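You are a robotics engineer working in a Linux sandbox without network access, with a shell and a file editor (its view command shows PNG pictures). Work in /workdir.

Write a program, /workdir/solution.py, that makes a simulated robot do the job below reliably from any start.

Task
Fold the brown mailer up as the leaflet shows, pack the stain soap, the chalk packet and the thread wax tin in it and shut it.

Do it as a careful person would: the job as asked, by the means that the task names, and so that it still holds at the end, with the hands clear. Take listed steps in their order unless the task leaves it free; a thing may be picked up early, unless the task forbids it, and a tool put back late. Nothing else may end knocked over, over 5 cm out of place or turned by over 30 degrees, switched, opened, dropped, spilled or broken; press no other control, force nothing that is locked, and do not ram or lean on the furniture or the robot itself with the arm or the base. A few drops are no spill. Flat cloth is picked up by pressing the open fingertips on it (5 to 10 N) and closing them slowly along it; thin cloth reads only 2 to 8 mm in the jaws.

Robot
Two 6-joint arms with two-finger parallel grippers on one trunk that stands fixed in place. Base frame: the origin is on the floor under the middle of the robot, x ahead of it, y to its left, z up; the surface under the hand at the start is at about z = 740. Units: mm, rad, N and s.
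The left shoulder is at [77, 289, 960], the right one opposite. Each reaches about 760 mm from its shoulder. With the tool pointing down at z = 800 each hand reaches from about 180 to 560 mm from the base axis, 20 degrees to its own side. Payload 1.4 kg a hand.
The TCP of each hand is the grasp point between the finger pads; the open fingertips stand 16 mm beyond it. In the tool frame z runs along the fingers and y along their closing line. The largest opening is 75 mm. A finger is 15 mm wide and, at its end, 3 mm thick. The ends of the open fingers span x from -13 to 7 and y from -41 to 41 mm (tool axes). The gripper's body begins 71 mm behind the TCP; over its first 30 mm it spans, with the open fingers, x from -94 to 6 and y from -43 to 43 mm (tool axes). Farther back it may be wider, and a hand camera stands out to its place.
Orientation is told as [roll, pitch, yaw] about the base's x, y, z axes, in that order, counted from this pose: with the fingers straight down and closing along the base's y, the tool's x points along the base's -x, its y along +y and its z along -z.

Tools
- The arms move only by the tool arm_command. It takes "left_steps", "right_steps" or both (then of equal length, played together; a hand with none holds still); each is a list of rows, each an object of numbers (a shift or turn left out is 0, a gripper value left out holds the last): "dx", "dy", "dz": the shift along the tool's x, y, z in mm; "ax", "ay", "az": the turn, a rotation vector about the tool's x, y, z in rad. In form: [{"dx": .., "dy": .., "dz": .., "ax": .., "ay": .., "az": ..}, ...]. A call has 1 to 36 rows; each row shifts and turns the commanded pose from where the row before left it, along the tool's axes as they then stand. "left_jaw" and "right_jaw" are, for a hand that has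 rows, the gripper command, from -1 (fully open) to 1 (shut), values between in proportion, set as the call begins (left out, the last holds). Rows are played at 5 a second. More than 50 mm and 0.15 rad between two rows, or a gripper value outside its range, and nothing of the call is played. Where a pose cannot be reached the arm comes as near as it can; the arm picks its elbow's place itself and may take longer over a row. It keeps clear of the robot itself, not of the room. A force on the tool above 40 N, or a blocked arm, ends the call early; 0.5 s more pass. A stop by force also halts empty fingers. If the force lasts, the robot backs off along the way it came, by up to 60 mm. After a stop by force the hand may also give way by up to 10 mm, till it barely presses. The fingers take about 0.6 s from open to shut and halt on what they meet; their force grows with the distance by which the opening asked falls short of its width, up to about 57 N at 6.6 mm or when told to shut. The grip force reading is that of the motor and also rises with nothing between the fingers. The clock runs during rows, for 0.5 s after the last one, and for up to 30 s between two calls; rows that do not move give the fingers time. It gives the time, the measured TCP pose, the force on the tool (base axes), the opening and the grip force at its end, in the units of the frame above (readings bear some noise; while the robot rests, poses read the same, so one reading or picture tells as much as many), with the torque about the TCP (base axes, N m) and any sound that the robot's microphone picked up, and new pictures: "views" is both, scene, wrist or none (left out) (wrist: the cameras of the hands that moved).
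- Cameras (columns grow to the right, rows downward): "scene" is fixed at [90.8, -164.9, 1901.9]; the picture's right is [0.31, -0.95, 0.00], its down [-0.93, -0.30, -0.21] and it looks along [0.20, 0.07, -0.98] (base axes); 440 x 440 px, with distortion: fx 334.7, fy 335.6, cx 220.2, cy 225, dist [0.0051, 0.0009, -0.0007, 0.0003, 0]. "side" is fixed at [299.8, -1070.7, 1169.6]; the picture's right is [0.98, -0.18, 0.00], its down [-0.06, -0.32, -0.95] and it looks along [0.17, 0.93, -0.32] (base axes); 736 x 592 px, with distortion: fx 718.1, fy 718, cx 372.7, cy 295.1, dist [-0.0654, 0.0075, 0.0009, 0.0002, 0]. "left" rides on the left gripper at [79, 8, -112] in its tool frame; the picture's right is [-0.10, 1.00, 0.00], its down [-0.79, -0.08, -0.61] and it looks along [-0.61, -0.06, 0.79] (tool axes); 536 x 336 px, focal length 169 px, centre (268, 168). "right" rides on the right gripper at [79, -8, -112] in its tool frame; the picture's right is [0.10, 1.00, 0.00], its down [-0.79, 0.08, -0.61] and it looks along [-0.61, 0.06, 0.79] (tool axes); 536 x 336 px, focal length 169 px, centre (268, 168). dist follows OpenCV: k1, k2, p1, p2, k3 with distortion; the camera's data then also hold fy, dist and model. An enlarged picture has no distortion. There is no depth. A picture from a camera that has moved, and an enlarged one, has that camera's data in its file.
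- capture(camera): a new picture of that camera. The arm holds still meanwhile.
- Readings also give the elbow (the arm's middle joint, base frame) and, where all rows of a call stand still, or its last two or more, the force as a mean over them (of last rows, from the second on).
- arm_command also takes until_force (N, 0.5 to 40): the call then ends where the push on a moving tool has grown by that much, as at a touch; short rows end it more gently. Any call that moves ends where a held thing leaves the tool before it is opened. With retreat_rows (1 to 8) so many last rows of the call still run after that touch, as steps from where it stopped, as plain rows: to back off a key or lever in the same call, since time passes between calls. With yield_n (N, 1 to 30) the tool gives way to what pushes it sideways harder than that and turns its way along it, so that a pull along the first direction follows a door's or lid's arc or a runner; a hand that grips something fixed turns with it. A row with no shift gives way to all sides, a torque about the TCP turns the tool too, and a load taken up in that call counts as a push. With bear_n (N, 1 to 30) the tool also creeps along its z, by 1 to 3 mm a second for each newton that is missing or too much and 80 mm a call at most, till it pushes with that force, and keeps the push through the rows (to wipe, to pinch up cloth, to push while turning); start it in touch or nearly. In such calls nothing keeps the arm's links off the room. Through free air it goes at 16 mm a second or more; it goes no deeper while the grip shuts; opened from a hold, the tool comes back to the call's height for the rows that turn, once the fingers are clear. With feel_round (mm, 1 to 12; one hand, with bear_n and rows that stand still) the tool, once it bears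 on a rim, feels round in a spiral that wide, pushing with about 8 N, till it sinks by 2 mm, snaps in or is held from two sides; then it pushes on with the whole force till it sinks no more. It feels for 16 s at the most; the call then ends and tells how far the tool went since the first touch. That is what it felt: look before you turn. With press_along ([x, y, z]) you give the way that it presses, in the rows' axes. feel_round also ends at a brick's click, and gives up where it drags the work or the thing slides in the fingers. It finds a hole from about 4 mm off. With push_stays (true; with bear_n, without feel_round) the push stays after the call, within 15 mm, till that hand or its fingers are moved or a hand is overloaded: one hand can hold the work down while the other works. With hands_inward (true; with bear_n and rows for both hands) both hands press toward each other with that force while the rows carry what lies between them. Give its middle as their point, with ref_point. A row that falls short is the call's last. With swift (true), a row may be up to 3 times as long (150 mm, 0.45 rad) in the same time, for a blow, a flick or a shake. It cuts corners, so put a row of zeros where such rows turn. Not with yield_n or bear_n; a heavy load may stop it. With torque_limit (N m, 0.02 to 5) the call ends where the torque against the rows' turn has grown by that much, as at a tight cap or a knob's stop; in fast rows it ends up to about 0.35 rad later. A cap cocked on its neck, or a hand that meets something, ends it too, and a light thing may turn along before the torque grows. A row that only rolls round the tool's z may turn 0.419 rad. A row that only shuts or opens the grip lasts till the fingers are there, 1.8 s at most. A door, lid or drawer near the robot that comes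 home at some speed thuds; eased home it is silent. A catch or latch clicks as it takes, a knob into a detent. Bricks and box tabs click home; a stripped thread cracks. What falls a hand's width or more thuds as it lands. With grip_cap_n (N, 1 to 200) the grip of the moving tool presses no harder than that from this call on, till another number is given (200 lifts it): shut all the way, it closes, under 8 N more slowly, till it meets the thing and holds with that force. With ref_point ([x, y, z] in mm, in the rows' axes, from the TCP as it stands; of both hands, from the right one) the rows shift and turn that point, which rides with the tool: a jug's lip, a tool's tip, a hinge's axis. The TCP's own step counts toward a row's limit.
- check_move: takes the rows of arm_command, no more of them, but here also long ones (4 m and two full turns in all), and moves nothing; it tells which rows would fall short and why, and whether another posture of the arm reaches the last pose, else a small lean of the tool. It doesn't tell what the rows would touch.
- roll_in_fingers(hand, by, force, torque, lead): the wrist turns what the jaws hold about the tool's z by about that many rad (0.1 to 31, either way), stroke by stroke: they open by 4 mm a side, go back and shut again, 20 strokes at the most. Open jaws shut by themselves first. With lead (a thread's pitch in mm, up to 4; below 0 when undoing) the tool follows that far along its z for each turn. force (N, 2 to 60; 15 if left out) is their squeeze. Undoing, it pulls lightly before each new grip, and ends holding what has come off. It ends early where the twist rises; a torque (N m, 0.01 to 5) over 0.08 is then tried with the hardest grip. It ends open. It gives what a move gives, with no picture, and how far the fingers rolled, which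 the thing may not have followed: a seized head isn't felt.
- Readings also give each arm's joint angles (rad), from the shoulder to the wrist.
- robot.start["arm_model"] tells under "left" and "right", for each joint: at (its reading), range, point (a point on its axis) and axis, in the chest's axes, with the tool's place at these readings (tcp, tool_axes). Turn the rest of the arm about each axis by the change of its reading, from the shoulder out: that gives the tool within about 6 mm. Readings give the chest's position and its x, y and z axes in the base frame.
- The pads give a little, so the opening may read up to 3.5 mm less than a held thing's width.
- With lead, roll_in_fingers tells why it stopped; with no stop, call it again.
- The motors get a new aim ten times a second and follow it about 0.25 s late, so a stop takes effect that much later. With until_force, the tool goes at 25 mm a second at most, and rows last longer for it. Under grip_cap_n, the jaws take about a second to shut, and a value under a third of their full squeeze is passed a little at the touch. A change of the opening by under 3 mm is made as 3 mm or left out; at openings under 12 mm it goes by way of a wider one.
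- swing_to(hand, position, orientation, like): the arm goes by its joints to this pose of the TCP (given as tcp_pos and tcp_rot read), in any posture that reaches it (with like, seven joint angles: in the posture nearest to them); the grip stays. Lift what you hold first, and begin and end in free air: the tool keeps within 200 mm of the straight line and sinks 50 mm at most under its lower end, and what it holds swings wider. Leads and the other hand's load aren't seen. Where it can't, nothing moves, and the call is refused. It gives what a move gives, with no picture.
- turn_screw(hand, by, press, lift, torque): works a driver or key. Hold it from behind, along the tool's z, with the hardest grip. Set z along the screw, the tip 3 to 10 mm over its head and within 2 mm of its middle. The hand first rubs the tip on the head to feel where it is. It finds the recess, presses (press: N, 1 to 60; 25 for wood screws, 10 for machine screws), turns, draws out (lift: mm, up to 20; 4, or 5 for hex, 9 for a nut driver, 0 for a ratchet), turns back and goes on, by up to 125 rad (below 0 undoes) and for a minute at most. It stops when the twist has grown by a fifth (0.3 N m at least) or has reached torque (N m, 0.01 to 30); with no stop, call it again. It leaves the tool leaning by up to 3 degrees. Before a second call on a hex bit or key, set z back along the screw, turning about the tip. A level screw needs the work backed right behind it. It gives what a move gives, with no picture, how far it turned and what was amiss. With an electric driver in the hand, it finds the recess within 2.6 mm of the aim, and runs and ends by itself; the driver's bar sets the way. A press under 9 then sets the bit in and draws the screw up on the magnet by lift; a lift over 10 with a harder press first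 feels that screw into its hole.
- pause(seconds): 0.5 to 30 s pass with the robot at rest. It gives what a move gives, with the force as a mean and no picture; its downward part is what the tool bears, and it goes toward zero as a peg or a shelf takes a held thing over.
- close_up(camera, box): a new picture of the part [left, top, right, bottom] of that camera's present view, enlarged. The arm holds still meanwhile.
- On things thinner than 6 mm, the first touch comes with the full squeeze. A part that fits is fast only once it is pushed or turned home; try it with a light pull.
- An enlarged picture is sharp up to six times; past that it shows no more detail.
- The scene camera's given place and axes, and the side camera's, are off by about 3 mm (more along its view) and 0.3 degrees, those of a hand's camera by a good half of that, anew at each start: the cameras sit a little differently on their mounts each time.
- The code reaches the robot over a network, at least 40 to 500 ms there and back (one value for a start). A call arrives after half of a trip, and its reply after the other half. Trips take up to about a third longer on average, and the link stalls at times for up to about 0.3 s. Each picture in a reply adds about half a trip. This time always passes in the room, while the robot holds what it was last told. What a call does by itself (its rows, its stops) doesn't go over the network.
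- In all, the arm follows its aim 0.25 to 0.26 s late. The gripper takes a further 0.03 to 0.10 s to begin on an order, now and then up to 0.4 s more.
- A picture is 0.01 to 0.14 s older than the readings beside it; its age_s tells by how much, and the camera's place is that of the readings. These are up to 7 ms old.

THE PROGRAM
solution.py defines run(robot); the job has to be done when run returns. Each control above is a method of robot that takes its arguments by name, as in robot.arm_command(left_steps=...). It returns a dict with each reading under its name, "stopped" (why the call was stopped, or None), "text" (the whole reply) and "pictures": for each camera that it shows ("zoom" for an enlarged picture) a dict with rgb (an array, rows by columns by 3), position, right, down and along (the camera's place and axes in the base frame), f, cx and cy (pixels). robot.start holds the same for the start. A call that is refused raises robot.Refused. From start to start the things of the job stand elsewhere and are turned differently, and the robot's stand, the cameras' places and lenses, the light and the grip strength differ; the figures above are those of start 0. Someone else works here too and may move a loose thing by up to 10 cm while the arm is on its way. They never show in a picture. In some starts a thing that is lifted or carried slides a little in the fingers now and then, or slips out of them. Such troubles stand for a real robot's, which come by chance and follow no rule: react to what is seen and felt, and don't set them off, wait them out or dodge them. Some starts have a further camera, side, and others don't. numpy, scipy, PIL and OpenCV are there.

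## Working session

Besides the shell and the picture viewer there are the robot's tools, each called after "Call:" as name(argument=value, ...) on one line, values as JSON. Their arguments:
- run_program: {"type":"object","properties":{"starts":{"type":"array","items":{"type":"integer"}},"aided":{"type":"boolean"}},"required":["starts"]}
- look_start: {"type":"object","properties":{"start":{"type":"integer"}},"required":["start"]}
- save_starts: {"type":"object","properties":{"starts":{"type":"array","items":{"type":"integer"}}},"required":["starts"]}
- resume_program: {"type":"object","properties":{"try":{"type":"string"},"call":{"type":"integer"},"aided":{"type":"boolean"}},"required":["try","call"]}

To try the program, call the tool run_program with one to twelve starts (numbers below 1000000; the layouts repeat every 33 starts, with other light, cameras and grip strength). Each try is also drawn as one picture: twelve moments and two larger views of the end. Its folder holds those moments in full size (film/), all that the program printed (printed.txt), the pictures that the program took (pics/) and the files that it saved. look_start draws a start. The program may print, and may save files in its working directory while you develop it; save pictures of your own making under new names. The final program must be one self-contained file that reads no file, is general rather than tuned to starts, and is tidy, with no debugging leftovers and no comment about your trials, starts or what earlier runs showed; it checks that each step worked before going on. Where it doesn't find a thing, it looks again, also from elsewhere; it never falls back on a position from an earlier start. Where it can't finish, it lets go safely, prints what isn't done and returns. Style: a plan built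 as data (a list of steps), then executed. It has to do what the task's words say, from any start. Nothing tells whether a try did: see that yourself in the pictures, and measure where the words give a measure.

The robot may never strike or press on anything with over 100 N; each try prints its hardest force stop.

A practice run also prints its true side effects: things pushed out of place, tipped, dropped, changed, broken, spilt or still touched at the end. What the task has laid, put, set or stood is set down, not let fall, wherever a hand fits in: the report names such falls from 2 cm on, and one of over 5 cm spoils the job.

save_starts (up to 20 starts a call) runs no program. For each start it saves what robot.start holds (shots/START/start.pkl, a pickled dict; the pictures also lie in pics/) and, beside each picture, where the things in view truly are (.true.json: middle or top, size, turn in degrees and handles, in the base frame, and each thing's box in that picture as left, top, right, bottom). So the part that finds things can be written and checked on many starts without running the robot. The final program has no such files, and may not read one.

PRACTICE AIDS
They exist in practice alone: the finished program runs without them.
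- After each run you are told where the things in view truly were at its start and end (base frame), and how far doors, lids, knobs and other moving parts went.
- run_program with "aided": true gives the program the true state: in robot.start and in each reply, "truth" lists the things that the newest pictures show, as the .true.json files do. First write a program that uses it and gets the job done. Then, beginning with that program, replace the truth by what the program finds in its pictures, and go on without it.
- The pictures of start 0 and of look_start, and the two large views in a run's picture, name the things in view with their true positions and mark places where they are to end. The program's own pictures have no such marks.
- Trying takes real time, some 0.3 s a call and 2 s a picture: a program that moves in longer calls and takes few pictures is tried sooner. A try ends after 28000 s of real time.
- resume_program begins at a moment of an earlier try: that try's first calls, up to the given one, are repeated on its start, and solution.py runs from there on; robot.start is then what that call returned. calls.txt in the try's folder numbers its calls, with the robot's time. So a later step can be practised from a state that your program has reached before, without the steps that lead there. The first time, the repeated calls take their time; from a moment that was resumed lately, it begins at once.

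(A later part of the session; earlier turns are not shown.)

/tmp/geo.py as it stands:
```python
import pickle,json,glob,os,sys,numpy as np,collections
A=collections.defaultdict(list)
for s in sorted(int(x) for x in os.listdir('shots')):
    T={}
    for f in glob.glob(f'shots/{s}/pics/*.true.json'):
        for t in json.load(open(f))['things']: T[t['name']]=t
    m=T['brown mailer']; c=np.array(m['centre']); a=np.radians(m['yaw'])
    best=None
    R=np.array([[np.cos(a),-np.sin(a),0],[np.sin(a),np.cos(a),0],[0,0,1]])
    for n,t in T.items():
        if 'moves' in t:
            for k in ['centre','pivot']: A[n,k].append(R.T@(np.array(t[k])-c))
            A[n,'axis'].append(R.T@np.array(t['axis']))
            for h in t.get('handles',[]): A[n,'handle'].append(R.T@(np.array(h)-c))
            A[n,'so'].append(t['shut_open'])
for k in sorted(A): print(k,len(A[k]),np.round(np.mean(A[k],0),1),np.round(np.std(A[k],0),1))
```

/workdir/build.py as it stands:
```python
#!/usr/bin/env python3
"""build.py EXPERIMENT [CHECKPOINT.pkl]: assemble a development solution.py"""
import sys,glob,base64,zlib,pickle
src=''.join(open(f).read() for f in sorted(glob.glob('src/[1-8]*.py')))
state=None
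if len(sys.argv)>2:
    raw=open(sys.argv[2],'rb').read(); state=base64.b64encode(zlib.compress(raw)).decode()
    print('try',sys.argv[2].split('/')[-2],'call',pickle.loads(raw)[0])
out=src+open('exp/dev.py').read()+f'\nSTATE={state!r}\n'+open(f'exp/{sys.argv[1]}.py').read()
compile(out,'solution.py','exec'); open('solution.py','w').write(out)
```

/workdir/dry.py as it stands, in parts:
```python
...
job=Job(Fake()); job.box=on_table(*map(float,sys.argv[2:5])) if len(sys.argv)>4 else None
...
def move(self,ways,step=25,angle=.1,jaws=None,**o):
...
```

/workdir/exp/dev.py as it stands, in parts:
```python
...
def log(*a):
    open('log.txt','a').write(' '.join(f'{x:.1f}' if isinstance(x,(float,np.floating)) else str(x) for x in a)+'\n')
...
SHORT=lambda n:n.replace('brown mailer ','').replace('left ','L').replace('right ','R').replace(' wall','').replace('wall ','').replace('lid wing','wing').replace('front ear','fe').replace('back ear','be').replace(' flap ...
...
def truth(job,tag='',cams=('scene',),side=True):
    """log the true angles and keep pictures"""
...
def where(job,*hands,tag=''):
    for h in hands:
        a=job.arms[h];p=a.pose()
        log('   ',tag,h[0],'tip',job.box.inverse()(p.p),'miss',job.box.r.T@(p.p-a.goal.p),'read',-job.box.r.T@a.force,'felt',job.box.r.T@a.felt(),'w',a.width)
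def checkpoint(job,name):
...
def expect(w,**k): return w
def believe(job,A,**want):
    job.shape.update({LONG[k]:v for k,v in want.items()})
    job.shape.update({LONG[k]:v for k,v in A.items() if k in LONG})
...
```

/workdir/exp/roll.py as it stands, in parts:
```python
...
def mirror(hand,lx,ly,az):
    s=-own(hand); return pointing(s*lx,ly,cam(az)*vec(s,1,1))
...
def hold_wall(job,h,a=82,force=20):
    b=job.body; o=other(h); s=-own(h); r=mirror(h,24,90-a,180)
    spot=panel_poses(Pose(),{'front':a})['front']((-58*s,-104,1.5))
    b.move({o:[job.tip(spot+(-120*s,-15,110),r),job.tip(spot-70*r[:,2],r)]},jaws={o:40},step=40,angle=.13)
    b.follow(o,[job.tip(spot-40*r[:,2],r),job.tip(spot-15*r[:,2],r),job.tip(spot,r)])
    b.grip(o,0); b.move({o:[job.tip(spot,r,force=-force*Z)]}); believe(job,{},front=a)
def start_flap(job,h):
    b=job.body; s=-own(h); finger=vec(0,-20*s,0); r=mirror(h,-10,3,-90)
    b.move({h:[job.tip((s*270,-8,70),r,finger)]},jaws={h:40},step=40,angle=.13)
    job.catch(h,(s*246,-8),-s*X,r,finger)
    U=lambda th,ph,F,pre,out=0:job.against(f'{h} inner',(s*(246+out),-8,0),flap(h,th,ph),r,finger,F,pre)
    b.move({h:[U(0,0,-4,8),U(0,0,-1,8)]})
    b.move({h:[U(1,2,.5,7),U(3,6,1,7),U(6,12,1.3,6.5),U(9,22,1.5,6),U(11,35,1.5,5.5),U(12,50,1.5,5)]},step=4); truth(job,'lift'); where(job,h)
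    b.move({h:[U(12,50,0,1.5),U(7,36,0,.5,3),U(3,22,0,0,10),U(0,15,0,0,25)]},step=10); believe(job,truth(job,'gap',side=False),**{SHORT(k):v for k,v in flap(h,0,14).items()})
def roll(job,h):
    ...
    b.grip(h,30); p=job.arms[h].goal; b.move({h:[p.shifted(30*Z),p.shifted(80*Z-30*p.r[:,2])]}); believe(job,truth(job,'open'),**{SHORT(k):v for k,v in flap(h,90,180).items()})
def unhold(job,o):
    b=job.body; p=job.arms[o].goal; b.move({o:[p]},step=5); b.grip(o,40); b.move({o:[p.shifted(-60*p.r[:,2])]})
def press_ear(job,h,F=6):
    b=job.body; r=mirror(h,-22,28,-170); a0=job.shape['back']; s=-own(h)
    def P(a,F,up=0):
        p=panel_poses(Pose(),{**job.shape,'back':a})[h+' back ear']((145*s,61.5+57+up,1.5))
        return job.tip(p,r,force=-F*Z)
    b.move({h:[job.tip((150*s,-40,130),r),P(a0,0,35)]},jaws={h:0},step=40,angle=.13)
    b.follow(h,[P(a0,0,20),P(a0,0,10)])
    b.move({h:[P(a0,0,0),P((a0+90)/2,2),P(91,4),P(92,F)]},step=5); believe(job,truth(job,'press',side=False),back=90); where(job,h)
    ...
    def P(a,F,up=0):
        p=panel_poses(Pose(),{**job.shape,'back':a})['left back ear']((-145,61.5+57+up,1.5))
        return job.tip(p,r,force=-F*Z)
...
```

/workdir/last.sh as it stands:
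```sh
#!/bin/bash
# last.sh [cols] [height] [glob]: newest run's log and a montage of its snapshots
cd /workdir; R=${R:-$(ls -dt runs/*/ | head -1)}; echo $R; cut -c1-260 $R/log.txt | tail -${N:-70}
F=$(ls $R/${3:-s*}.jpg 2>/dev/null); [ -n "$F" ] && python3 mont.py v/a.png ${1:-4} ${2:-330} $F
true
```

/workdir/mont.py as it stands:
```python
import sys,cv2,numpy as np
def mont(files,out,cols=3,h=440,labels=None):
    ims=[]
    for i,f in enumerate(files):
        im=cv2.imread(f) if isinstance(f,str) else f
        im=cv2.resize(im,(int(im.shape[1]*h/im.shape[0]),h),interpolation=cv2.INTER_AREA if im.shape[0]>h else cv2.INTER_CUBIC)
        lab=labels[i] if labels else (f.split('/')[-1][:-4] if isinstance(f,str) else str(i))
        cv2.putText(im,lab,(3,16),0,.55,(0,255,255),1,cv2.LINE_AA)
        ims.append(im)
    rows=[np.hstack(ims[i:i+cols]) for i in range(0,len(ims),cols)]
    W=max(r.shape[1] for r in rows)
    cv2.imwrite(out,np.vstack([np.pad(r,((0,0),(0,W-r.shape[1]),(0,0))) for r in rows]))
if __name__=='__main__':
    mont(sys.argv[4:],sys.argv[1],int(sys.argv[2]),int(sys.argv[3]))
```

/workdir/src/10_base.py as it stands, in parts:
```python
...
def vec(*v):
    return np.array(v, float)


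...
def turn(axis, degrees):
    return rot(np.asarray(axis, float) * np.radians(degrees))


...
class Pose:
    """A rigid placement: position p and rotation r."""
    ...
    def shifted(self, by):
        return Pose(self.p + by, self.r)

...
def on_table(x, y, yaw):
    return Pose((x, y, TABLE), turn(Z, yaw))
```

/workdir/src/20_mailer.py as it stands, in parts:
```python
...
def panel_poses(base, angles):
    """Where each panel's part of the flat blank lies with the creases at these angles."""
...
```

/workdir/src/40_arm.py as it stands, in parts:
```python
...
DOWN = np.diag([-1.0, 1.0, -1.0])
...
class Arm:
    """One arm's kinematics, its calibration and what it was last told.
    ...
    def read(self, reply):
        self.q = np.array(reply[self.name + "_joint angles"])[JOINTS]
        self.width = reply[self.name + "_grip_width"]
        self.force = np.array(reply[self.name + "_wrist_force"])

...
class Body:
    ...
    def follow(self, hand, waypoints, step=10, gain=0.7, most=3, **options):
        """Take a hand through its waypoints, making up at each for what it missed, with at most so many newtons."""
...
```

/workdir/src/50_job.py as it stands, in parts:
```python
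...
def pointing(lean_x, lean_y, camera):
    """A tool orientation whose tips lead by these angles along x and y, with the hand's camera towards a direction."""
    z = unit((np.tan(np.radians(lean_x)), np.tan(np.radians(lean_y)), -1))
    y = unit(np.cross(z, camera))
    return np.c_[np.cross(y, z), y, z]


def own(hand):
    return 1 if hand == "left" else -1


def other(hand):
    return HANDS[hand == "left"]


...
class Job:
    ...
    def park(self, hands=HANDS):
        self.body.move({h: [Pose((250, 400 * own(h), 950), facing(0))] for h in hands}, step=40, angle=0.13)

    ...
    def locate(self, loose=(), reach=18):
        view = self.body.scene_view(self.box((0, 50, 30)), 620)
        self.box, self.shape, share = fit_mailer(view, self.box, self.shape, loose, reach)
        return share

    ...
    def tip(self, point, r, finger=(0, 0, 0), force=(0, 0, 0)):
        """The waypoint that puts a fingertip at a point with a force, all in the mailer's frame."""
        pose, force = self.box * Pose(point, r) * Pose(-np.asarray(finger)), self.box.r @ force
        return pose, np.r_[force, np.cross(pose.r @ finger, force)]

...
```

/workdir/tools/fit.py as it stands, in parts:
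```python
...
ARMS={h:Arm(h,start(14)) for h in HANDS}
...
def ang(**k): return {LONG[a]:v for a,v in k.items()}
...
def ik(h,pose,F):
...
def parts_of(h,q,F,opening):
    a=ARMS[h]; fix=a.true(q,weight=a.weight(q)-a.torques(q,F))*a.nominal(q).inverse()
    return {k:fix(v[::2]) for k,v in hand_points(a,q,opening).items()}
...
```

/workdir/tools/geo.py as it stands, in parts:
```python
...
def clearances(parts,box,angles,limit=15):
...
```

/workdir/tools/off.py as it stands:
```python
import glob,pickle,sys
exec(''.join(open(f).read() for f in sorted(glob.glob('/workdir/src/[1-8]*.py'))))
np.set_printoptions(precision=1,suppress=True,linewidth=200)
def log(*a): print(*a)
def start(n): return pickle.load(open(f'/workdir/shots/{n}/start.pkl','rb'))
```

View /workdir/v/a.png

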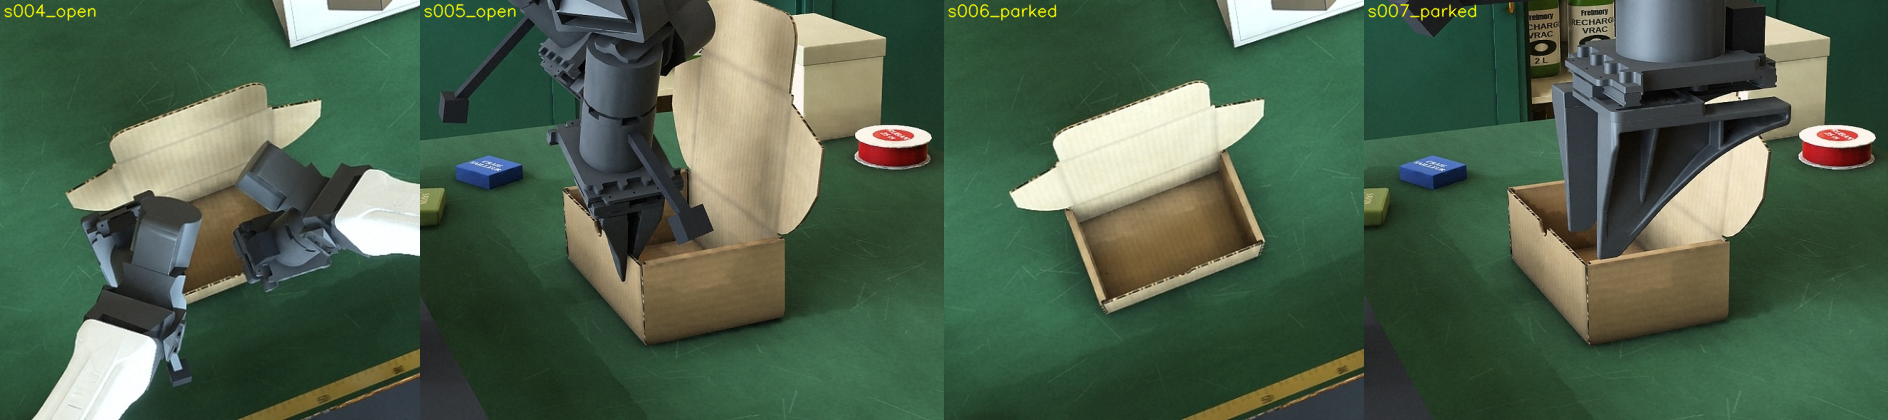

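```bash
cd /workdir; sed -n 30,70p tools/fit.py | cut -c1-240; cat > tools/o5.py <<'EOF'
exec(open('/workdir/tools/fit.py').read())
import itertools
box=on_table(400,0,-90); F=np.zeros(6)
T=ang(front=89,back=90,Lfe=90,Rfe=90,Lbe=90,Rbe=90,Louter=90,Ltop=90,Linner=90,Router=90,Rtop=90,Rinner=90)
def tool(yaw,lean,tilt): return turn(Z,yaw)@turn(X,tilt)@turn(Y,-lean)@DOWN
for lid in (-6,-18):
  A={**T,'lid':lid}
  for name,x,w,yaws in (('soap',0,46,(90,)),('chalk',-55,50,(90,0,180)),('tin',-55,52,(0,20,40,60,90,120))):
    R=[]
    for yaw,lean,tilt,y in itertools.product(yaws,(-10,0,10,20,28,36),(-15,-8,0,8,15),(-20,-10,0,10,20)):
        r=tool(yaw,lean,tilt); pose=box*Pose((x,y,9),r); q=ik('left',pose,F)
        if q is None: continue
        a=ARMS['left']; J=np.degrees(np.minimum(q-a.low,a.high-q).min())
        if J<12: continue
        C=clearances(parts_of('left',q,F,w+7),box,A,20); C={k:v for k,v in C.items() if k[1] not in('floor','table')}
        k=min(C,key=C.get) if C else None; R.append((C.get(k,20),yaw,lean,tilt,y,J,k))
    R.sort(key=lambda t:-t[0]+abs(t[3])*.15)
    print(lid,name)
    for t in R[:5]: print('   gap %.0f yaw %d lean %d tilt %d y %d J %.0f'%t[:6],t[6])
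EOF
time python3 tools/o5.py
```

```text
            key=(h,pose.p.round(2).tobytes(),pose.r.round(4).tobytes(),opening)
            if key not in _C:
                if len(_C)>300: _C.clear()
                q=ik(h,pose,F)
                if q is None: _C[key]=None
                else:
                    SEED[h]=q; c=q+a.torques(q,F)/a.STIFFNESS
                    _C[key]=(q,c,parts_of(h,q,F,opening),np.concatenate([v[::3] for v in hand_points(a,c,opening).values()]+[v[::2] for v in parts_of(h,q,F,opening).values()]))
            if _C[key] is None:
                w=pose((-44,0,-182)); put(h[0]+':reach',-50-abs(np.linalg.norm(w-ARMS[h].points[1])-400)/5); continue
            q,c,P,p=_C[key]; cloud[h]=p; QS[h]=(q,c); PP.append(P)
            put(h[0]+':joint',np.degrees(np.minimum(c-a.low,a.high-c)[[0,1,3,4,5]].min())*1.5-6); put(h[0]+':elbow',(np.degrees(q[2])-25))
            d=np.stack([p[:,0]-135,np.abs(p[:,1])-470,np.maximum(875-p[:,2],p[:,2]-925)],-1)
            put(h[0]+':body',np.minimum(np.linalg.norm(np.maximum(d,0),axis=-1)+np.minimum(d.max(-1),0),np.where(p[:,2]<925,np.hypot(p[:,0],p[:,1])-90,999)).min()-20)
            if getattr(box,'leaflet',None): allp=np.concatenate(list(P.values())); put(h[0]+':leaflet',np.maximum(box.leaflet[0]+.28*(allp[:,2]-TABLE)-allp[:,0],allp[:,1]-box.leaflet[1]).min())
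            tipp=box(point); Q={k:(v[np.linalg.norm(v-tipp,axis=1)>contacts.get('near',45)] if k in('f+','f-') and False else v) for k,v in P.items()}
            poses=panel_poses(box,A)
            for k,pts in P.items():
                fin=k in('f+','f-')
                if not(fin and 'table' in contacts): put(f'{h[0]}:{k}/table',pts[:,2].min()-TABLE)
                for n,pp in poses.items():
                    if fin and (contacts.get(SHORTN[n]) in('out','tip') or contacts.get((k,SHORTN[n]))=='out'):
                        d=pp.inverse()(pts); flat=d*[1,1,0]+[0,0,1.5]; m=panel_gap(n,Pose(),flat)<.1
                        pen=d[m&(d[:,2]<25),2].max() if (m&(d[:,2]<25)).any() else -30
                        put(f'{h[0]}:pen{k}/{SHORTN[n]}@{fi}',25-3*max(0,pen))
                    if fin and contacts.get(SHORTN[n])=='tip':
                        d=pp.inverse()(pts); m=(panel_gap(n,Pose(),d*[1,1,0]+[0,0,1.5])<2.5)&(d[:,2]<25); far=np.linalg.norm(pts-pose(finger),axis=1)
                        if m.any():
                            lead=(d[:,2]+.07*far)[m]; touch=lead>lead.max()-1
                            put(f'{h[0]}:far/{SHORTN[n]}@{fi}',25-1.5*max(0,np.abs(d[m][touch,1]).max()-61.5-contacts['low']))
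                    if fin and (SHORTN[n] in contacts or (k,SHORTN[n]) in contacts): continue
                    d=pp.inverse()(pts); poly=np.array(PANELS[n][3]); m=(np.abs(d[:,2])<lim+3)&(d[:,:2]>poly.min(0)-lim).all(1)&(d[:,:2]<poly.max(0)+lim).all(1)
                    if m.any():
                        g=panel_gap(n,pp,pts[m]); put(f'{h[0]}:{k}/{SHORTN[n]}@{fi}',g.min()-.3*(g<4).sum())
        if len(cloud)==2:
            d=cKDTree(cloud['left']).query(cloud['right'],distance_upper_bound=90)[0]; put(f'arms@{fi}',min(d.min(),90)-22-.3*(d<15).sum())
        if len(cloud)==2: put(f'fore@{fi}',min(fore_gap(ARMS[h],q,cloud[other(h)]) for h in HANDS for q in QS[h])-22)
        if ims is not None: ims.append(draw(box,A,PP,*view,size=380,label=str(fi)))
    return W
def show(W,n=6): return ' '.join(f'{k}={v:.0f}' for k,v in sorted(W.items(),key=lambda t:t[1])[:n])
def optimise(make,params,boxes,iters=150,seed=0,cap=25,draw_to='/workdir/v/d.png',view=(-20,30)):
-6 soap
   gap 13 yaw 90 lean 36 tilt 0 y 10 J 62 ('body', 'front')
   gap 12 yaw 90 lean 28 tilt 0 y 0 J 68 ('f+', 'lid')
   gap 12 yaw 90 lean 20 tilt 0 y -20 J 62 ('f-', 'front')
   gap 11 yaw 90 lean 28 tilt 0 y -10 J 68 ('body', 'front')
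   gap 12 yaw 90 lean 28 tilt 8 y 0 J 61 ('f-', 'lid')
-6 chalk
   gap 9 yaw 0 lean 10 tilt 15 y 20 J 66 ('f+', 'lid')
   gap 8 yaw 0 lean 0 tilt 15 y 20 J 59 ('j5', 'tuck')
   gap 7 yaw 90 lean 28 tilt 15 y 0 J 58 ('f+', 'left inner')
   gap 7 yaw 90 lean 20 tilt 15 y -10 J 51 ('f-', 'lid')
   gap 6 yaw 90 lean 20 tilt 15 y -20 J 52 ('body', 'front')
-6 tin
   gap 8 yaw 0 lean 0 tilt 15 y 20 J 59 ('j5', 'tuck')
   gap 8 yaw 0 lean 10 tilt 15 y 20 J 66 ('f+', 'lid')
   gap 6 yaw 90 lean 20 tilt 15 y -10 J 51 ('f-', 'lid')
   gap 6 yaw 90 lean 20 tilt 15 y -20 J 52 ('body', 'front')
   gap 6 yaw 20 lean 20 tilt 15 y 20 J 64 ('f+', 'left inner')
-18 soap
   gap 17 yaw 90 lean 36 tilt 0 y 20 J 63 ('f+', 'lid')
   gap 17 yaw 90 lean 28 tilt 0 y 0 J 68 ('body', 'front')
   gap 16 yaw 90 lean 36 tilt -8 y 20 J 64 ('f+', 'lid')
   gap 16 yaw 90 lean 36 tilt 8 y 20 J 57 ('f-', 'lid')
   gap 14 yaw 90 lean 20 tilt 0 y -10 J 61 ('f+', 'lid')
-18 chalk
   gap 10 yaw 0 lean -10 tilt 8 y 10 J 39 ('f-', 'front')
   gap 10 yaw 0 lean 0 tilt 8 y 10 J 51 ('f-', 'front')
   gap 10 yaw 0 lean 10 tilt 8 y 10 J 61 ('f-', 'front')
   gap 9 yaw 0 lean 20 tilt 8 y 10 J 63 ('f-', 'left inner')
   gap 10 yaw 0 lean 0 tilt 15 y 20 J 59 ('f+', 'lid')
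-18 tin
   gap 9 yaw 0 lean -10 tilt 8 y 10 J 39 ('f-', 'front')
   gap 9 yaw 0 lean 0 tilt 8 y 10 J 51 ('f-', 'front')
   gap 9 yaw 0 lean 10 tilt 8 y 10 J 61 ('f-', 'front')
   gap 9 yaw 0 lean 20 tilt 8 y 10 J 63 ('f-', 'left inner')
   gap 9 yaw 0 lean 0 tilt 15 y 20 J 59 ('f+', 'lid')
real	0m46.513s
user	0m46.198s
sys	0m0.093s
```

```bash
cd /workdir; python3 - <<'EOF'
s=open('exp/roll.py').read()
head=s[:s.index('def start_flap')]+s[s.index('def unhold('):s.index('def press_ear')]
open('exp/lid.py','w').write(head+'''
def wing(job,h,shut=12):
    b=job.body; s=-own(h); name=f'{h} wing'; W=SHORT(name); L0=job.shape['lid']
    def at(a,lid,o,F=0,off=2,w=42):
        A={**job.shape,name:a,'lid':lid}; P=panel_poses(Pose(),A); lean=np.interp(a,[0,60,120],[-5,5,0])
        r=pointing(-s*58,lean+lid*1.5,Z)
        side=np.sign(-r[1,1])
        return expect(job.tip(P[name]((s*(92.3+w),130.6+72,-off)),r,vec(0,side*o/2,0),F*P[name].r[:,2]),**{W:a,'lid':lid})
    p=at(0,L0,0,0,22)[0]
    b.move({h:[job.tip((s*230,0,170),pointing(-s*40,0,Z)),p.shifted(job.box.r@vec(s*50,0,10))]},jaws={h:0},step=40,angle=.13)
    b.follow(h,[p,at(0,L0,0,0,10),at(0,L0+4,0,1)]+[at(a,np.interp(a,[0,30,80],[L0+6,L0+10,0]),0,2.5) for a in range(15,76,15)]); truth(job,'w75'); where(job,h)
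    for o in (20,40,58): b.move({h:[at(75,0,o,2.5)]},jaws={h:o})
    for a,o in ((90,56),(105,50),(120,42),(135,35),(150,27)):
        b.follow(h,[at(a,0,o,2.5*max(0,np.sin(np.radians(a))))],jaws={h:o})
    truth(job,'w150'); where(job,h)
    b.move({h:[at(166,0,shut,0,0)]},jaws={h:shut},rest=5); truth(job,'shut'); where(job,h)
    for a,o in ((150,30),(130,44),(105,58)): b.move({h:[at(a,0,o,0,4)]},jaws={h:o})
    p=at(85,0,58,0,10)[0]; b.move({h:[p,p.shifted(job.box.r@vec(s*70,-10,20)),job.tip((s*230,0,170),pointing(-s*40,0,Z))]}); believe(job,truth(job,'rel'),**{W:93})
def wings(job):
    for h in ('right','left'):
        o=other(h); s=-own(h)
        hold_wall(job,h,89); wing(job,h); unhold(job,o)
        job.body.move({o:[job.tip((-s*200,-40,170),mirror(h,10,10,-90))]},step=40,angle=.13); job.park()
        if h=='right': checkpoint(job,'wing')
def experiment(job):
    believe(job,{},lid=-6,back=90); wings(job); believe(job,truth(job,'parked')); log(job.locate(),job.box.p,job.box.yaw); checkpoint(job,'wings')
def dry(job):
    believe(job,{},front=89,back=90,lid=-6,Lfe=90,Rfe=90,Rbe=90,Lbe=90,Louter=90,Ltop=90,Linner=90,Router=90,Rtop=90,Rinner=90); experiment(job)
''')
EOF
sed -i 's/^SHORT=lambda n:n.replace(.brown mailer .,..)/SHORT=lambda n:n.replace("brown mailer ","")/' exp/dev.py; AZ=-60 ./dry.py lid 413 -5 -90 | cut -c1-200 | head -48
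```

```text
          l arms 372 body 114 J 17 | 
          l arms 362 body 114 J 55 | 
          l arms 383 body 114 J 57 | l:f+/front=0 l:f-/front=0
   !! UNREACHABLE right  [184.3  92.4 149.7] [-7.9 65.8 48.9 89.7 35.1 60.2]
          r arms 228 body 125 J -2 | 
   !! UNREACHABLE right  [171.8  92.4 147.2] [-6.4 64.6 51.7 86.2 34.4 62.6]
          r arms 121 body 143 J 2 | l:f+/front=0 l:f-/front=0 r:f-/Rwing=0 r:f+/Rwing=0
-- w75
          r arms 121 body 143 J 21 | l:f+/front=0 l:f-/front=0 r:f+/Rwing=5 r:f-/Rwing=0
          r arms 122 body 143 J 21 | l:f+/front=0 l:f-/front=0 r:f-/Rwing=0
          r arms 122 body 143 J 21 | l:f+/front=0 l:f-/front=0 r:f-/Rwing=0
          r arms 112 body 143 J 19 | l:f+/front=0 l:f-/front=0 r:f-/Rwing=0
          r arms 104 body 143 J 18 | l:f+/front=0 l:f-/front=0 r:f+/lid=7 r:f-/Rwing=0
          r arms 98 body 143 J 16 | l:f+/front=0 l:f-/front=0 r:f+/lid=2 r:f+/Rwing=3 r:f-/Rwing=0
          r arms 95 body 143 J 14 | l:f+/front=0 l:f-/front=0 r:f+/lid=1 r:f+/Rwing=2 r:f-/Rwing=0
          r arms 96 body 143 J 12 | l:f+/front=0 l:f-/front=0 r:f+/lid=1 r:f+/Rwing=2 r:f-/Rwing=0
-- w150
          r arms 98 body 143 J 11 | l:f+/front=0 l:f-/front=0 r:f+/lid=0 r:f+/Rwing=0 r:f-/Rwing=0
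-- shut
          r arms 93 body 143 J 13 | l:f+/front=0 l:f-/front=0 r:f+/lid=3 r:f+/Rwing=3 r:f-/Rwing=2
          r arms 96 body 143 J 15 | l:f+/front=0 l:f-/front=0 r:f+/lid=7 r:f+/Rwing=8 r:f-/Rwing=2
          r arms 109 body 143 J 18 | l:f+/front=0 l:f-/front=0 r:f-/Rwing=1
          r arms 129 body 143 J 22 | l:f+/front=0 l:f-/front=0 r:f-/Rwing=7
-- rel
          l arms 227 body 172 J 60 | l:f+/front=0 l:f-/front=0
          l arms 231 body 172 J 54 | 
          l arms 259 body 132 J 36 | 
          lr arms 439 body 114 J 8 | 
          r arms 399 body 114 J 17 | 
          r arms 383 body 114 J 55 | 
          r arms 403 body 114 J 55 | r:f+/front=0 r:f-/front=0
   !! UNREACHABLE left  [-184.3   92.4  149.7] [-6.7 64.6 51.1 87.2 34.6 62.1]
          l arms 229 body 125 J 1 | 
          l arms 121 body 142 J 4 | r:f+/front=0 r:f-/front=0 l:f+/Lwing=0 l:f-/Lwing=0
-- w75
          l arms 121 body 142 J 18 | l:f+/Lwing=0 l:f-/Lwing=5 r:f+/front=0 r:f-/front=0
          l arms 121 body 142 J 18 | l:f+/Lwing=0 r:f+/front=0 r:f-/front=0
          l arms 122 body 142 J 18 | l:f+/Lwing=0 r:f+/front=0 r:f-/front=0
          l arms 112 body 142 J 17 | l:f+/Lwing=0 r:f+/front=0 r:f-/front=0
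          l arms 104 body 142 J 15 | l:f+/Lwing=0 l:f-/lid=7 r:f+/front=0 r:f-/front=0
          l arms 98 body 142 J 14 | l:f+/Lwing=0 l:f-/lid=2 l:f-/Lwing=3 r:f+/front=0 r:f-/front=0
          l arms 95 body 142 J 11 | l:f+/Lwing=0 l:f-/lid=1 l:f-/Lwing=2 r:f+/front=0 r:f-/front=0
          l arms 96 body 142 J 10 | l:f+/Lwing=0 l:f-/lid=1 l:f-/Lwing=2 r:f+/front=0 r:f-/front=0
-- w150
          l arms 98 body 142 J 9 | l:f+/Lwing=0 l:f-/lid=0 l:f-/Lwing=0 r:f+/front=0 r:f-/front=0
-- shut
          l arms 93 body 142 J 10 | l:f+/Lwing=2 l:f-/lid=3 l:f-/Lwing=3 r:f+/front=0 r:f-/front=0
          l arms 96 body 142 J 13 | l:f+/Lwing=2 l:f-/lid=7 l:f-/Lwing=8 r:f+/front=0 r:f-/front=0
```

View /workdir/v/d.png

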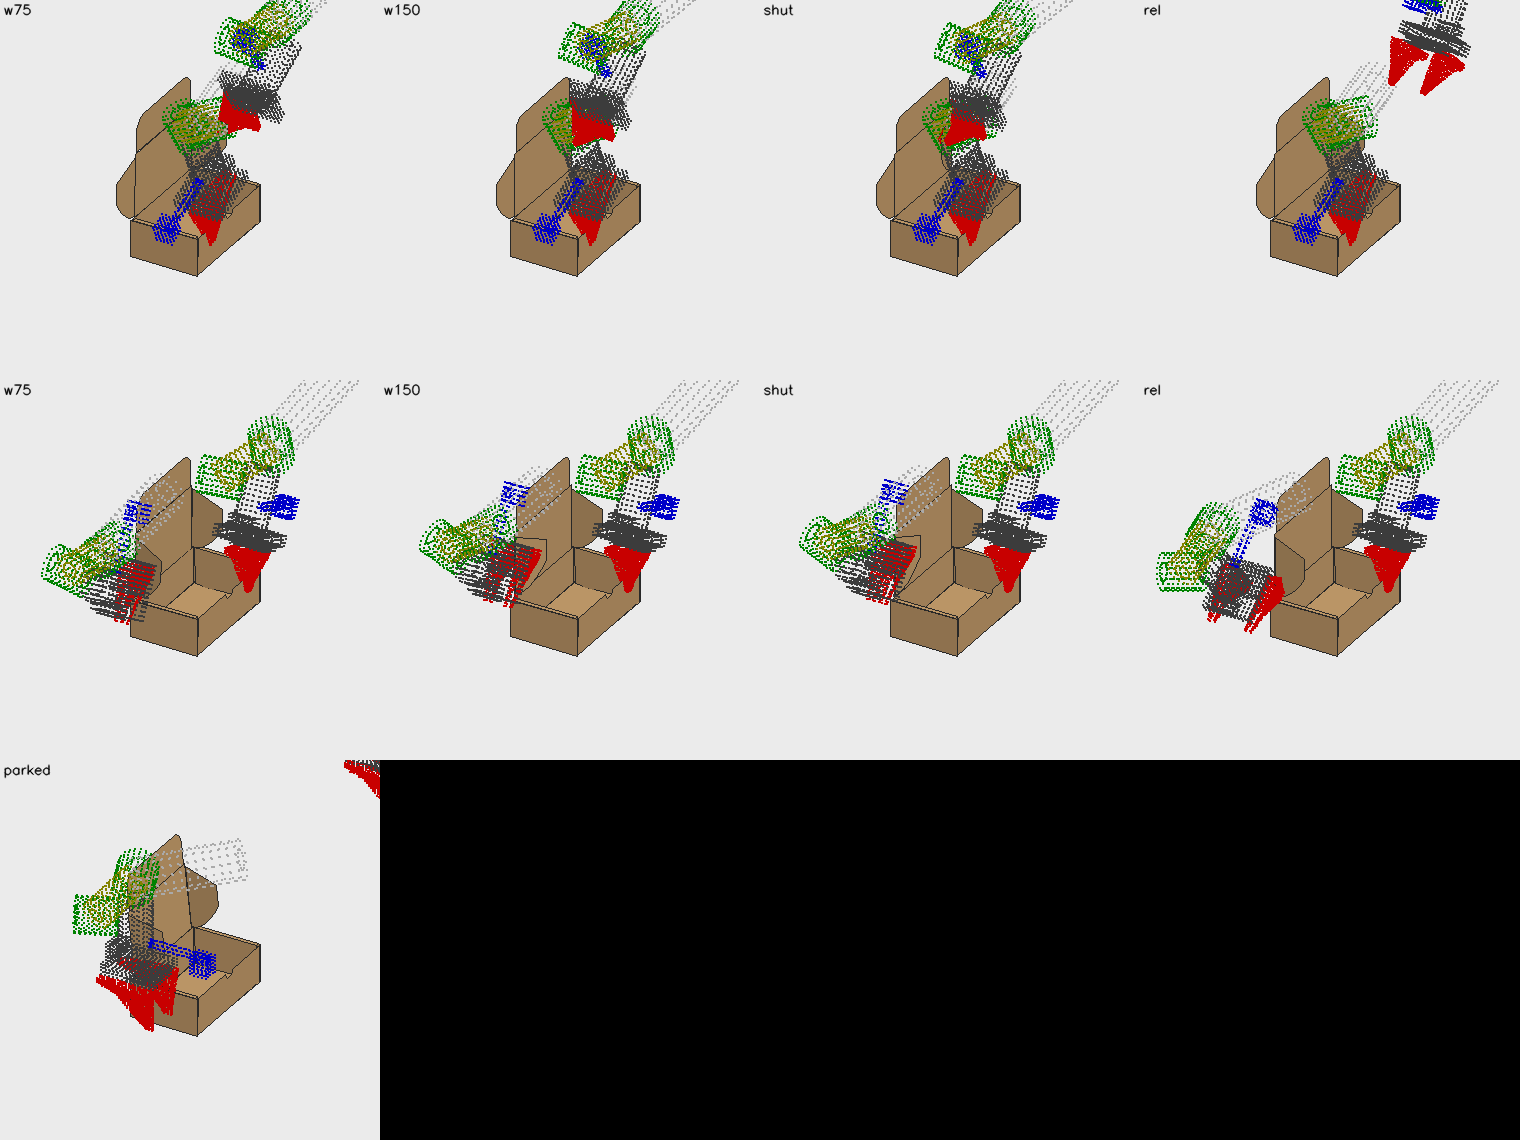

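```bash
cd /workdir; python3 - <<'EOF'
s=open('exp/lid.py').read()
s=s.replace("lean=np.interp(a,[0,60,120],[-5,5,0])","lean=np.interp(a,[0,60,130],[24,20,8])").replace("pointing(-s*58,lean+lid*1.5,Z)","pointing(-s*56,lean,Z)")
s=s.replace("[L0+6,L0+10,0]","[L0+6,L0+10,4]").replace("at(75,0,","at(75,4,").replace("at(a,0,o","at(a,5,o").replace("at(166,0,","at(166,6,").replace("at(85,0,","at(85,0,").replace("pointing(-s*40,0,Z)","pointing(-s*40,20,Z)")
open('exp/lid.py','w').write(s)
EOF
AZ=-60 ./dry.py lid 413 -5 -90 | cut -c1-150 | head -27; ./build.py lid runs/054_start14/ck_tray.pkl
```

```text
          l arms 372 body 114 J 17 | 
          l arms 362 body 114 J 55 | 
          l arms 383 body 114 J 57 | l:f+/front=0 l:f-/front=0
          r arms 229 body 123 J 11 | 
   !! UNREACHABLE right  [146.8  92.4 142.2] [ -3.1  35.5 107.   16.4  34.9 114.1]
          r arms 119 body 143 J 1 | l:f+/front=0 l:f-/front=0 r:f-/Rwing=0 r:f+/Rwing=0
-- w75
   !! UNREACHABLE right  [108.6  26.7 139.7] [  2.3  27.3 121.9   9.4  35.4 114.8]
          r arms 119 body 143 J 3 | l:f+/front=0 l:f-/front=0 r:f-/Rwing=0
   !! UNREACHABLE right  [110.7  36.5 139.7] [  1.9  28.9 119.1  11.2  35.3 114.1]
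          r arms 119 body 143 J 4 | l:f+/front=0 l:f-/front=0 r:f-/Rwing=0
          r arms 119 body 143 J 5 | l:f+/front=0 l:f-/front=0 r:f-/Rwing=0
          r arms 110 body 143 J 5 | l:f+/front=0 l:f-/front=0 r:f-/Rwing=0
          r arms 101 body 143 J 4 | l:f+/front=0 l:f-/front=0 r:f+/lid=6 r:f+/Rwing=8 r:f-/Rwing=0
          r arms 95 body 143 J 5 | l:f+/front=0 l:f-/front=0 r:f+/lid=0 r:f+/Rwing=1 r:f-/Rwing=0
          r arms 92 body 143 J 4 | l:f+/front=0 l:f-/front=0 r:f+/lid=0 r:f+/Rwing=0 r:f-/Rwing=0
   !! UNREACHABLE right  [ 59.   44.7 140.2] [  9.1  33.8 109.8  14.8  36.2 114.9]
          r arms 92 body 143 J 3 | l:f+/front=0 l:f-/front=0 r:f+/lid=0 r:f+/Rwing=0 r:f-/Rwing=0
-- w150
   !! UNREACHABLE right  [ 52.5  48.4 141. ] [ 10.   34.3 108.8  14.3  36.4 116.2]
          r arms 93 body 143 J 2 | l:f+/front=0 l:f-/front=0 r:f+/lid=0 r:f+/Rwing=0 r:f-/Rwing=0
-- shut
   !! UNREACHABLE right  [ 60.1  44.5 140.1] [  8.9  33.8 109.9  15.   36.1 114.6]
          r arms 90 body 143 J 3 | l:f+/front=0 l:f-/front=0 r:f+/lid=0 r:f+/Rwing=0 r:f-/Rwing=2
          r arms 94 body 143 J 6 | l:f+/front=0 l:f-/front=0 r:f+/lid=4 r:f+/Rwing=5 r:f-/Rwing=1
          r arms 107 body 143 J 5 | l:f+/front=0 l:f-/front=0 r:f-/Rwing=1
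          r arms 129 body 143 J 7 | l:f+/front=0 l:f-/front=0 r:f-/Rwing=6
try 054_start14 call 399
```

```bash
cd /workdir; sed -i 's/\[24,20,8\]/[6,4,-2]/; s/pointing(-s\*56,lean,Z)/pointing(-s*55,lean,Z)/; s/pointing(-s\*40,20,Z)/pointing(-s*40,5,Z)/g; s/at(a,5,o/at(a,0,o/g; s/at(166,6,/at(166,-2,/; s/at(75,4,/at(75,2,/; s/L0+10,4\]/L0+10,2]/' exp/lid.py; AZ=-60 ./dry.py lid 413 -5 -90 | cut -c1-150 | head -27; ./build.py lid runs/054_start14/ck_tray.pkl; python3 -c "
exec(open('/workdir/tools/off.py').read()); a=Arm('right',start(14)); print(np.degrees(a.low),np.degrees(a.high))"
```

```text
          l arms 372 body 114 J 17 | 
          l arms 362 body 114 J 55 | 
          l arms 383 body 114 J 57 | l:f+/front=0 l:f-/front=0
          r arms 229 body 125 J 9 | 
          r arms 120 body 143 J 21 | l:f+/front=0 l:f-/front=0 r:f+/Rwing=0 r:f-/Rwing=0
-- w75
          r arms 120 body 143 J 21 | l:f+/front=0 l:f-/front=0 r:f+/Rwing=5 r:f-/Rwing=0
          r arms 120 body 143 J 21 | l:f+/front=0 l:f-/front=0 r:f-/Rwing=0
          r arms 120 body 143 J 21 | l:f+/front=0 l:f-/front=0 r:f-/Rwing=0
          r arms 111 body 143 J 20 | l:f+/front=0 l:f-/front=0 r:f-/Rwing=0
          r arms 103 body 143 J 19 | l:f+/front=0 l:f-/front=0 r:f+/lid=7 r:f-/Rwing=0
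          r arms 98 body 143 J 18 | l:f+/front=0 l:f-/front=0 r:f+/lid=2 r:f+/Rwing=4 r:f-/Rwing=0
          r arms 95 body 143 J 16 | l:f+/front=0 l:f-/front=0 r:f+/lid=1 r:f+/Rwing=3 r:f-/Rwing=0
          r arms 95 body 143 J 15 | l:f+/front=0 l:f-/front=0 r:f+/lid=1 r:f+/Rwing=3 r:f-/Rwing=0
-- w150
          r arms 100 body 143 J 14 | l:f+/front=0 l:f-/front=0 r:f+/lid=0 r:f+/Rwing=0 r:f-/Rwing=0
-- shut
          r arms 93 body 143 J 15 | l:f+/front=0 l:f-/front=0 r:f+/lid=3 r:f+/Rwing=4 r:f-/Rwing=2
          r arms 96 body 143 J 18 | l:f+/front=0 l:f-/front=0 r:f+/lid=7 r:f-/Rwing=1
          r arms 109 body 143 J 20 | l:f+/front=0 l:f-/front=0 r:f-/Rwing=1
          r arms 129 body 143 J 23 | l:f+/front=0 l:f-/front=0 r:f-/Rwing=6
-- rel
          l arms 224 body 172 J 60 | l:f+/front=0 l:f-/front=0
          l arms 228 body 172 J 54 | 
          l arms 257 body 132 J 36 | 
          lr arms 439 body 114 J 9 | 
          r arms 399 body 114 J 17 | 
try 054_start14 call 399
[-148.  -88.    2.  -88.    2. -118.] [173. 118. 175.  88. 178. 118.]
```

Call:
resume_program(try="054_start14", call=399, aided=true)

```text
start 14: the program ran to its end; ended at 852 s after 85 calls; force stops 0; side effects: none; picture: runs/055_start14/film.png
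truly, at the start (base frame, mm): brown mailer middle [464.0, -52.0, 741.0], turned 4.0 degrees; stain soap middle [251.0, 278.0, 749.0], turned -108.0 degrees; brown mailer inside top [464.0, -48.0, 743.0], turned 4.0 degrees; chalk packet middle [346.0, 364.0, 748.0], turned -63.0 degrees; thread wax tin middle [315.0, -324.0, 748.0], turned 17.0 degrees; brown mailer left lid wing middle [334.0, 131.0, 741.0], turned to 0.0 degrees (shut 90.0, open 0.0); brown mailer left front ear middle [343.0, -154.0, 741.0], turned to -0.0 degrees (shut 90.0, open 0.0); brown mailer left back ear middle [331.0, 35.0, 741.0], turned to 0.0 degrees (shut 90.0, open 0.0); brown mailer left wall top middle [288.0, -63.0, 741.0], turned to 0.0 degrees (shut 90.0, open 0.0); brown mailer left outer wall middle [326.0, -60.0, 741.0], turned to 0.0 degrees (shut 90.0, open 0.0); brown mailer left inner wall middle [251.0, -65.0, 741.0], turned to 0.0 degrees (shut 90.0, open 0.0); brown mailer lid middle [452.0, 138.0, 741.0], turned to -0.0 degrees (shut 90.0, open 0.0); brown mailer tuck flap middle [446.0, 229.0, 741.0], turned to -0.0 degrees (shut 90.0, open 0.0); brown mailer back wall middle [458.0, 44.0, 741.0], turned to -0.0 degrees (shut 90.0, open 0.0); brown mailer front wall middle [470.0, -147.0, 741.0], turned to 0.0 degrees (shut 90.0, open 0.0); brown mailer right lid wing middle [570.0, 146.0, 741.0], turned to 0.0 degrees (shut 90.0, open 0.0)
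truly, at the end (base frame, mm): brown mailer middle [417.0, 20.0, 741.0], turned -88.0 degrees; stain soap middle [251.0, 278.0, 749.0], turned -108.0 degrees; brown mailer inside top [421.0, 20.0, 743.0], turned -88.0 degrees; chalk packet middle [346.0, 364.0, 748.0], turned -63.0 degrees; thread wax tin middle [315.0, -324.0, 748.0], turned 17.0 degrees; brown mailer left wall top middle [413.0, 120.0, 811.0], turned to 89.9 degrees (shut 90.0, open 0.0); brown mailer left front ear middle [379.0, 119.0, 774.0], turned to 89.6 degrees (shut 90.0, open 0.0); brown mailer left lid wing middle [455.0, 111.0, 873.0], turned to 94.7 degrees (shut 90.0, open 0.0); brown mailer left outer wall middle [413.0, 124.0, 776.0], turned to 89.6 degrees (shut 90.0, open 0.0); brown mailer left inner wall middle [413.0, 116.0, 777.0], turned to 89.5 degrees (shut 90.0, open 0.0); brown mailer left back ear middle [447.0, 121.0, 775.0], turned to 89.5 degrees (shut 90.0, open 0.0); brown mailer right wall top middle [420.0, -80.0, 811.0], turned to 89.1 degrees (shut 90.0, open 0.0); brown mailer right lid wing middle [461.0, -69.0, 873.0], turned to 93.7 degrees (shut 90.0, open 0.0); brown mailer right outer wall middle [420.0, -83.0, 776.0], turned to 89.6 degrees (shut 90.0, open 0.0); brown mailer right inner wall middle [420.0, -76.0, 777.0], turned to 90.3 degrees (shut 90.0, open 0.0); brown mailer front wall middle [355.0, 18.0, 776.0], turned to 90.4 degrees (shut 90.0, open 0.0)
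truly, parts that move: brown mailer left lid wing turns from 90 (shut) to 0 (open) degrees: 0 at the start, 0 to 168.1 on the way, 94.7 at the end; brown mailer left front ear turns from 90 (shut) to 0 (open) degrees: -0 at the start, -0 to 89.9 on the way, 89.6 at the end; brown mailer left back ear turns from 90 (shut) to 0 (open) degrees: 0 at the start, 0 to 89.9 on the way, 89.5 at the end; brown mailer left wall top turns from 90 (shut) to 0 (open) degrees: 0 at the start, 0 to 91 on the way, 89.9 at the end; brown mailer left outer wall turns from 90 (shut) to 0 (open) degrees: 0 at the start, 0 to 90.3 on the way, 89.6 at the end; brown mailer left inner wall turns from 90 (shut) to 0 (open) degrees: 0 at the start, 0 to 110 on the way, 89.5 at the end; brown mailer lid turns from 90 (shut) to 0 (open) degrees: -0 at the start, -6 to 7.9 on the way, -3.8 at the end; brown mailer tuck flap turns from 90 (shut) to 0 (open) degrees: -0 at the start, -1.4 to -0 on the way, -1.1 at the end
```

```bash
cd /workdir; ./last.sh 6 280
```

```text
runs/055_start14/
    misses (-1 0 2) (-2 0 1) (-1 -1 -1) (4 -1 -3) (2 1 -1) (1 -1 -1) (0 -4 -1) (0 0 0) (2 5 0) (3 4 1) (-1 0 1)
[416] w75: front=91 back=89 Lfe=90 Lbe=90 Louter=90 Ltop=90 Linner=89 Router=90 Rtop=90 Rinner=90 lid=8 Rwing=70 | ? Rfe,Rbe,Lwing,tuck | ([416.0, -5.0, 744.0], -89.0, 2)
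     r tip [105.6  19.3 141.5] miss [-0.9  0.2  0.5] read [-4.5 -5.1  1.6] felt [-4.1 -1.3 -0.2] w 0.0
    misses (-2 -5 0) (-2 -1 2) (1 4 7) (1 4 3) (3 3 1)
[426] w150: front=89 back=90 Lfe=90 Lbe=90 Louter=90 Ltop=90 Linner=89 Rtop=90 Rinner=90 lid=-3 Rwing=148 tuck=-1 | ? Rfe,Rbe,Router,Lwing | ([416.0, -4.0, 742.0], -89.0, 0)
     r tip [ 60.1  54.1 144. ] miss [2.8 3.1 1.4] read [-2.7  5.3 -1. ] felt [-2.7 -0.2 -1.5] w 25.2
[429] shut: front=89 back=90 Lfe=90 Lbe=90 Louter=90 Ltop=90 Linner=89 Rtop=89 Rinner=90 lid=-1 Rwing=168 tuck=-1 | ? Rfe,Rbe,Router,Lwing | ([416.0, -4.0, 742.0], -89.0, 0)
     r tip [ 53.6  57.5 141.3] miss [ 1.9 -0.9 -1.7] read [-2.1  5.4 -1.8] felt [-1.9 -1.5 -1.1] w 11.5
[435] rel: front=90 back=90 Lfe=90 Rfe=90 Lbe=90 Louter=90 Ltop=90 Linner=89 lid=-2 Rwing=94 | ? Rbe,Router,Rtop,Rinner,tuck | ([416.0, -5.0, 742.0], -89.0, 1)
checkpoint wing at call 440
    misses (4 -1 2) (1 1 1) (0 1 -0) (-2 -2 0) (-1 0 -0) (-1 -1 -1) (-0 -2 -0) (-2 3 0) (-1 2 -0) (-1 1 -0) (0 1 0)
[457] w75: front=91 back=92 Rfe=90 Lbe=90 Louter=90 Ltop=90 Linner=89 Router=90 Rtop=89 Rinner=90 lid=6 Lwing=72 Rwing=94 | ? Lfe,Rbe,tuck | ([417.0, -5.0, 744.0], -90.0, 2)
     l tip [-106.5   18.4  140.4] miss [0.1 1.  0.1] read [ 4.6 -6.7  1.7] felt [ 3.  -1.8  0.1] w 0.0
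    misses (4 -2 3) (1 1 2) (-2 3 4) (-1 5 2) (-3 3 1)
[467] w150: front=89 back=91 Rfe=90 Lbe=90 Ltop=90 Router=90 Rtop=89 Rinner=90 lid=-2 Lwing=147 Rwing=94 tuck=-1 | ? Lfe,Rbe,Louter,Linner | ([417.0, -5.0, 742.0], -90.0, 0)
     l tip [-60.4  52.4 143.7] miss [-3.1  2.7  1.3] read [ 2.3  5.8 -1.1] felt [ 1.1 -1.9 -0.7] w 25.2
[470] shut: front=89 back=91 Rfe=90 Lbe=90 Ltop=90 Router=90 Rtop=89 Rinner=90 Lwing=168 Rwing=94 tuck=-1 | ? Lfe,Rbe,Louter,Linner | ([417.0, -5.0, 742.0], -90.0, 0)
     l tip [-56.   57.5 141.6] miss [-4.3  0.4 -1.2] read [ 3.1  5.6 -1.4] felt [ 1.9 -2.5 -0.8] w 11.0
[476] rel: front=91 back=89 Rfe=90 Louter=90 Ltop=90 Router=90 Rtop=89 Rinner=90 lid=-4 Lwing=95 Rwing=94 | ? Lfe,Lbe,Rbe,Linner,tuck | ([427.0, 38.0, 749.0], -84.0, 7)
[483] parked: front=90 back=90 Lfe=90 Rfe=90 Lbe=90 Louter=90 Ltop=90 Linner=90 Router=90 Rtop=89 Rinner=90 lid=-10 Lwing=95 Rwing=94 | ? Rbe,tuck | ([417.0, 20.0, 741.0], -88.0, 0)
0.7 [413.2  19.5 740. ] -87.8
checkpoint wings at call 484
```

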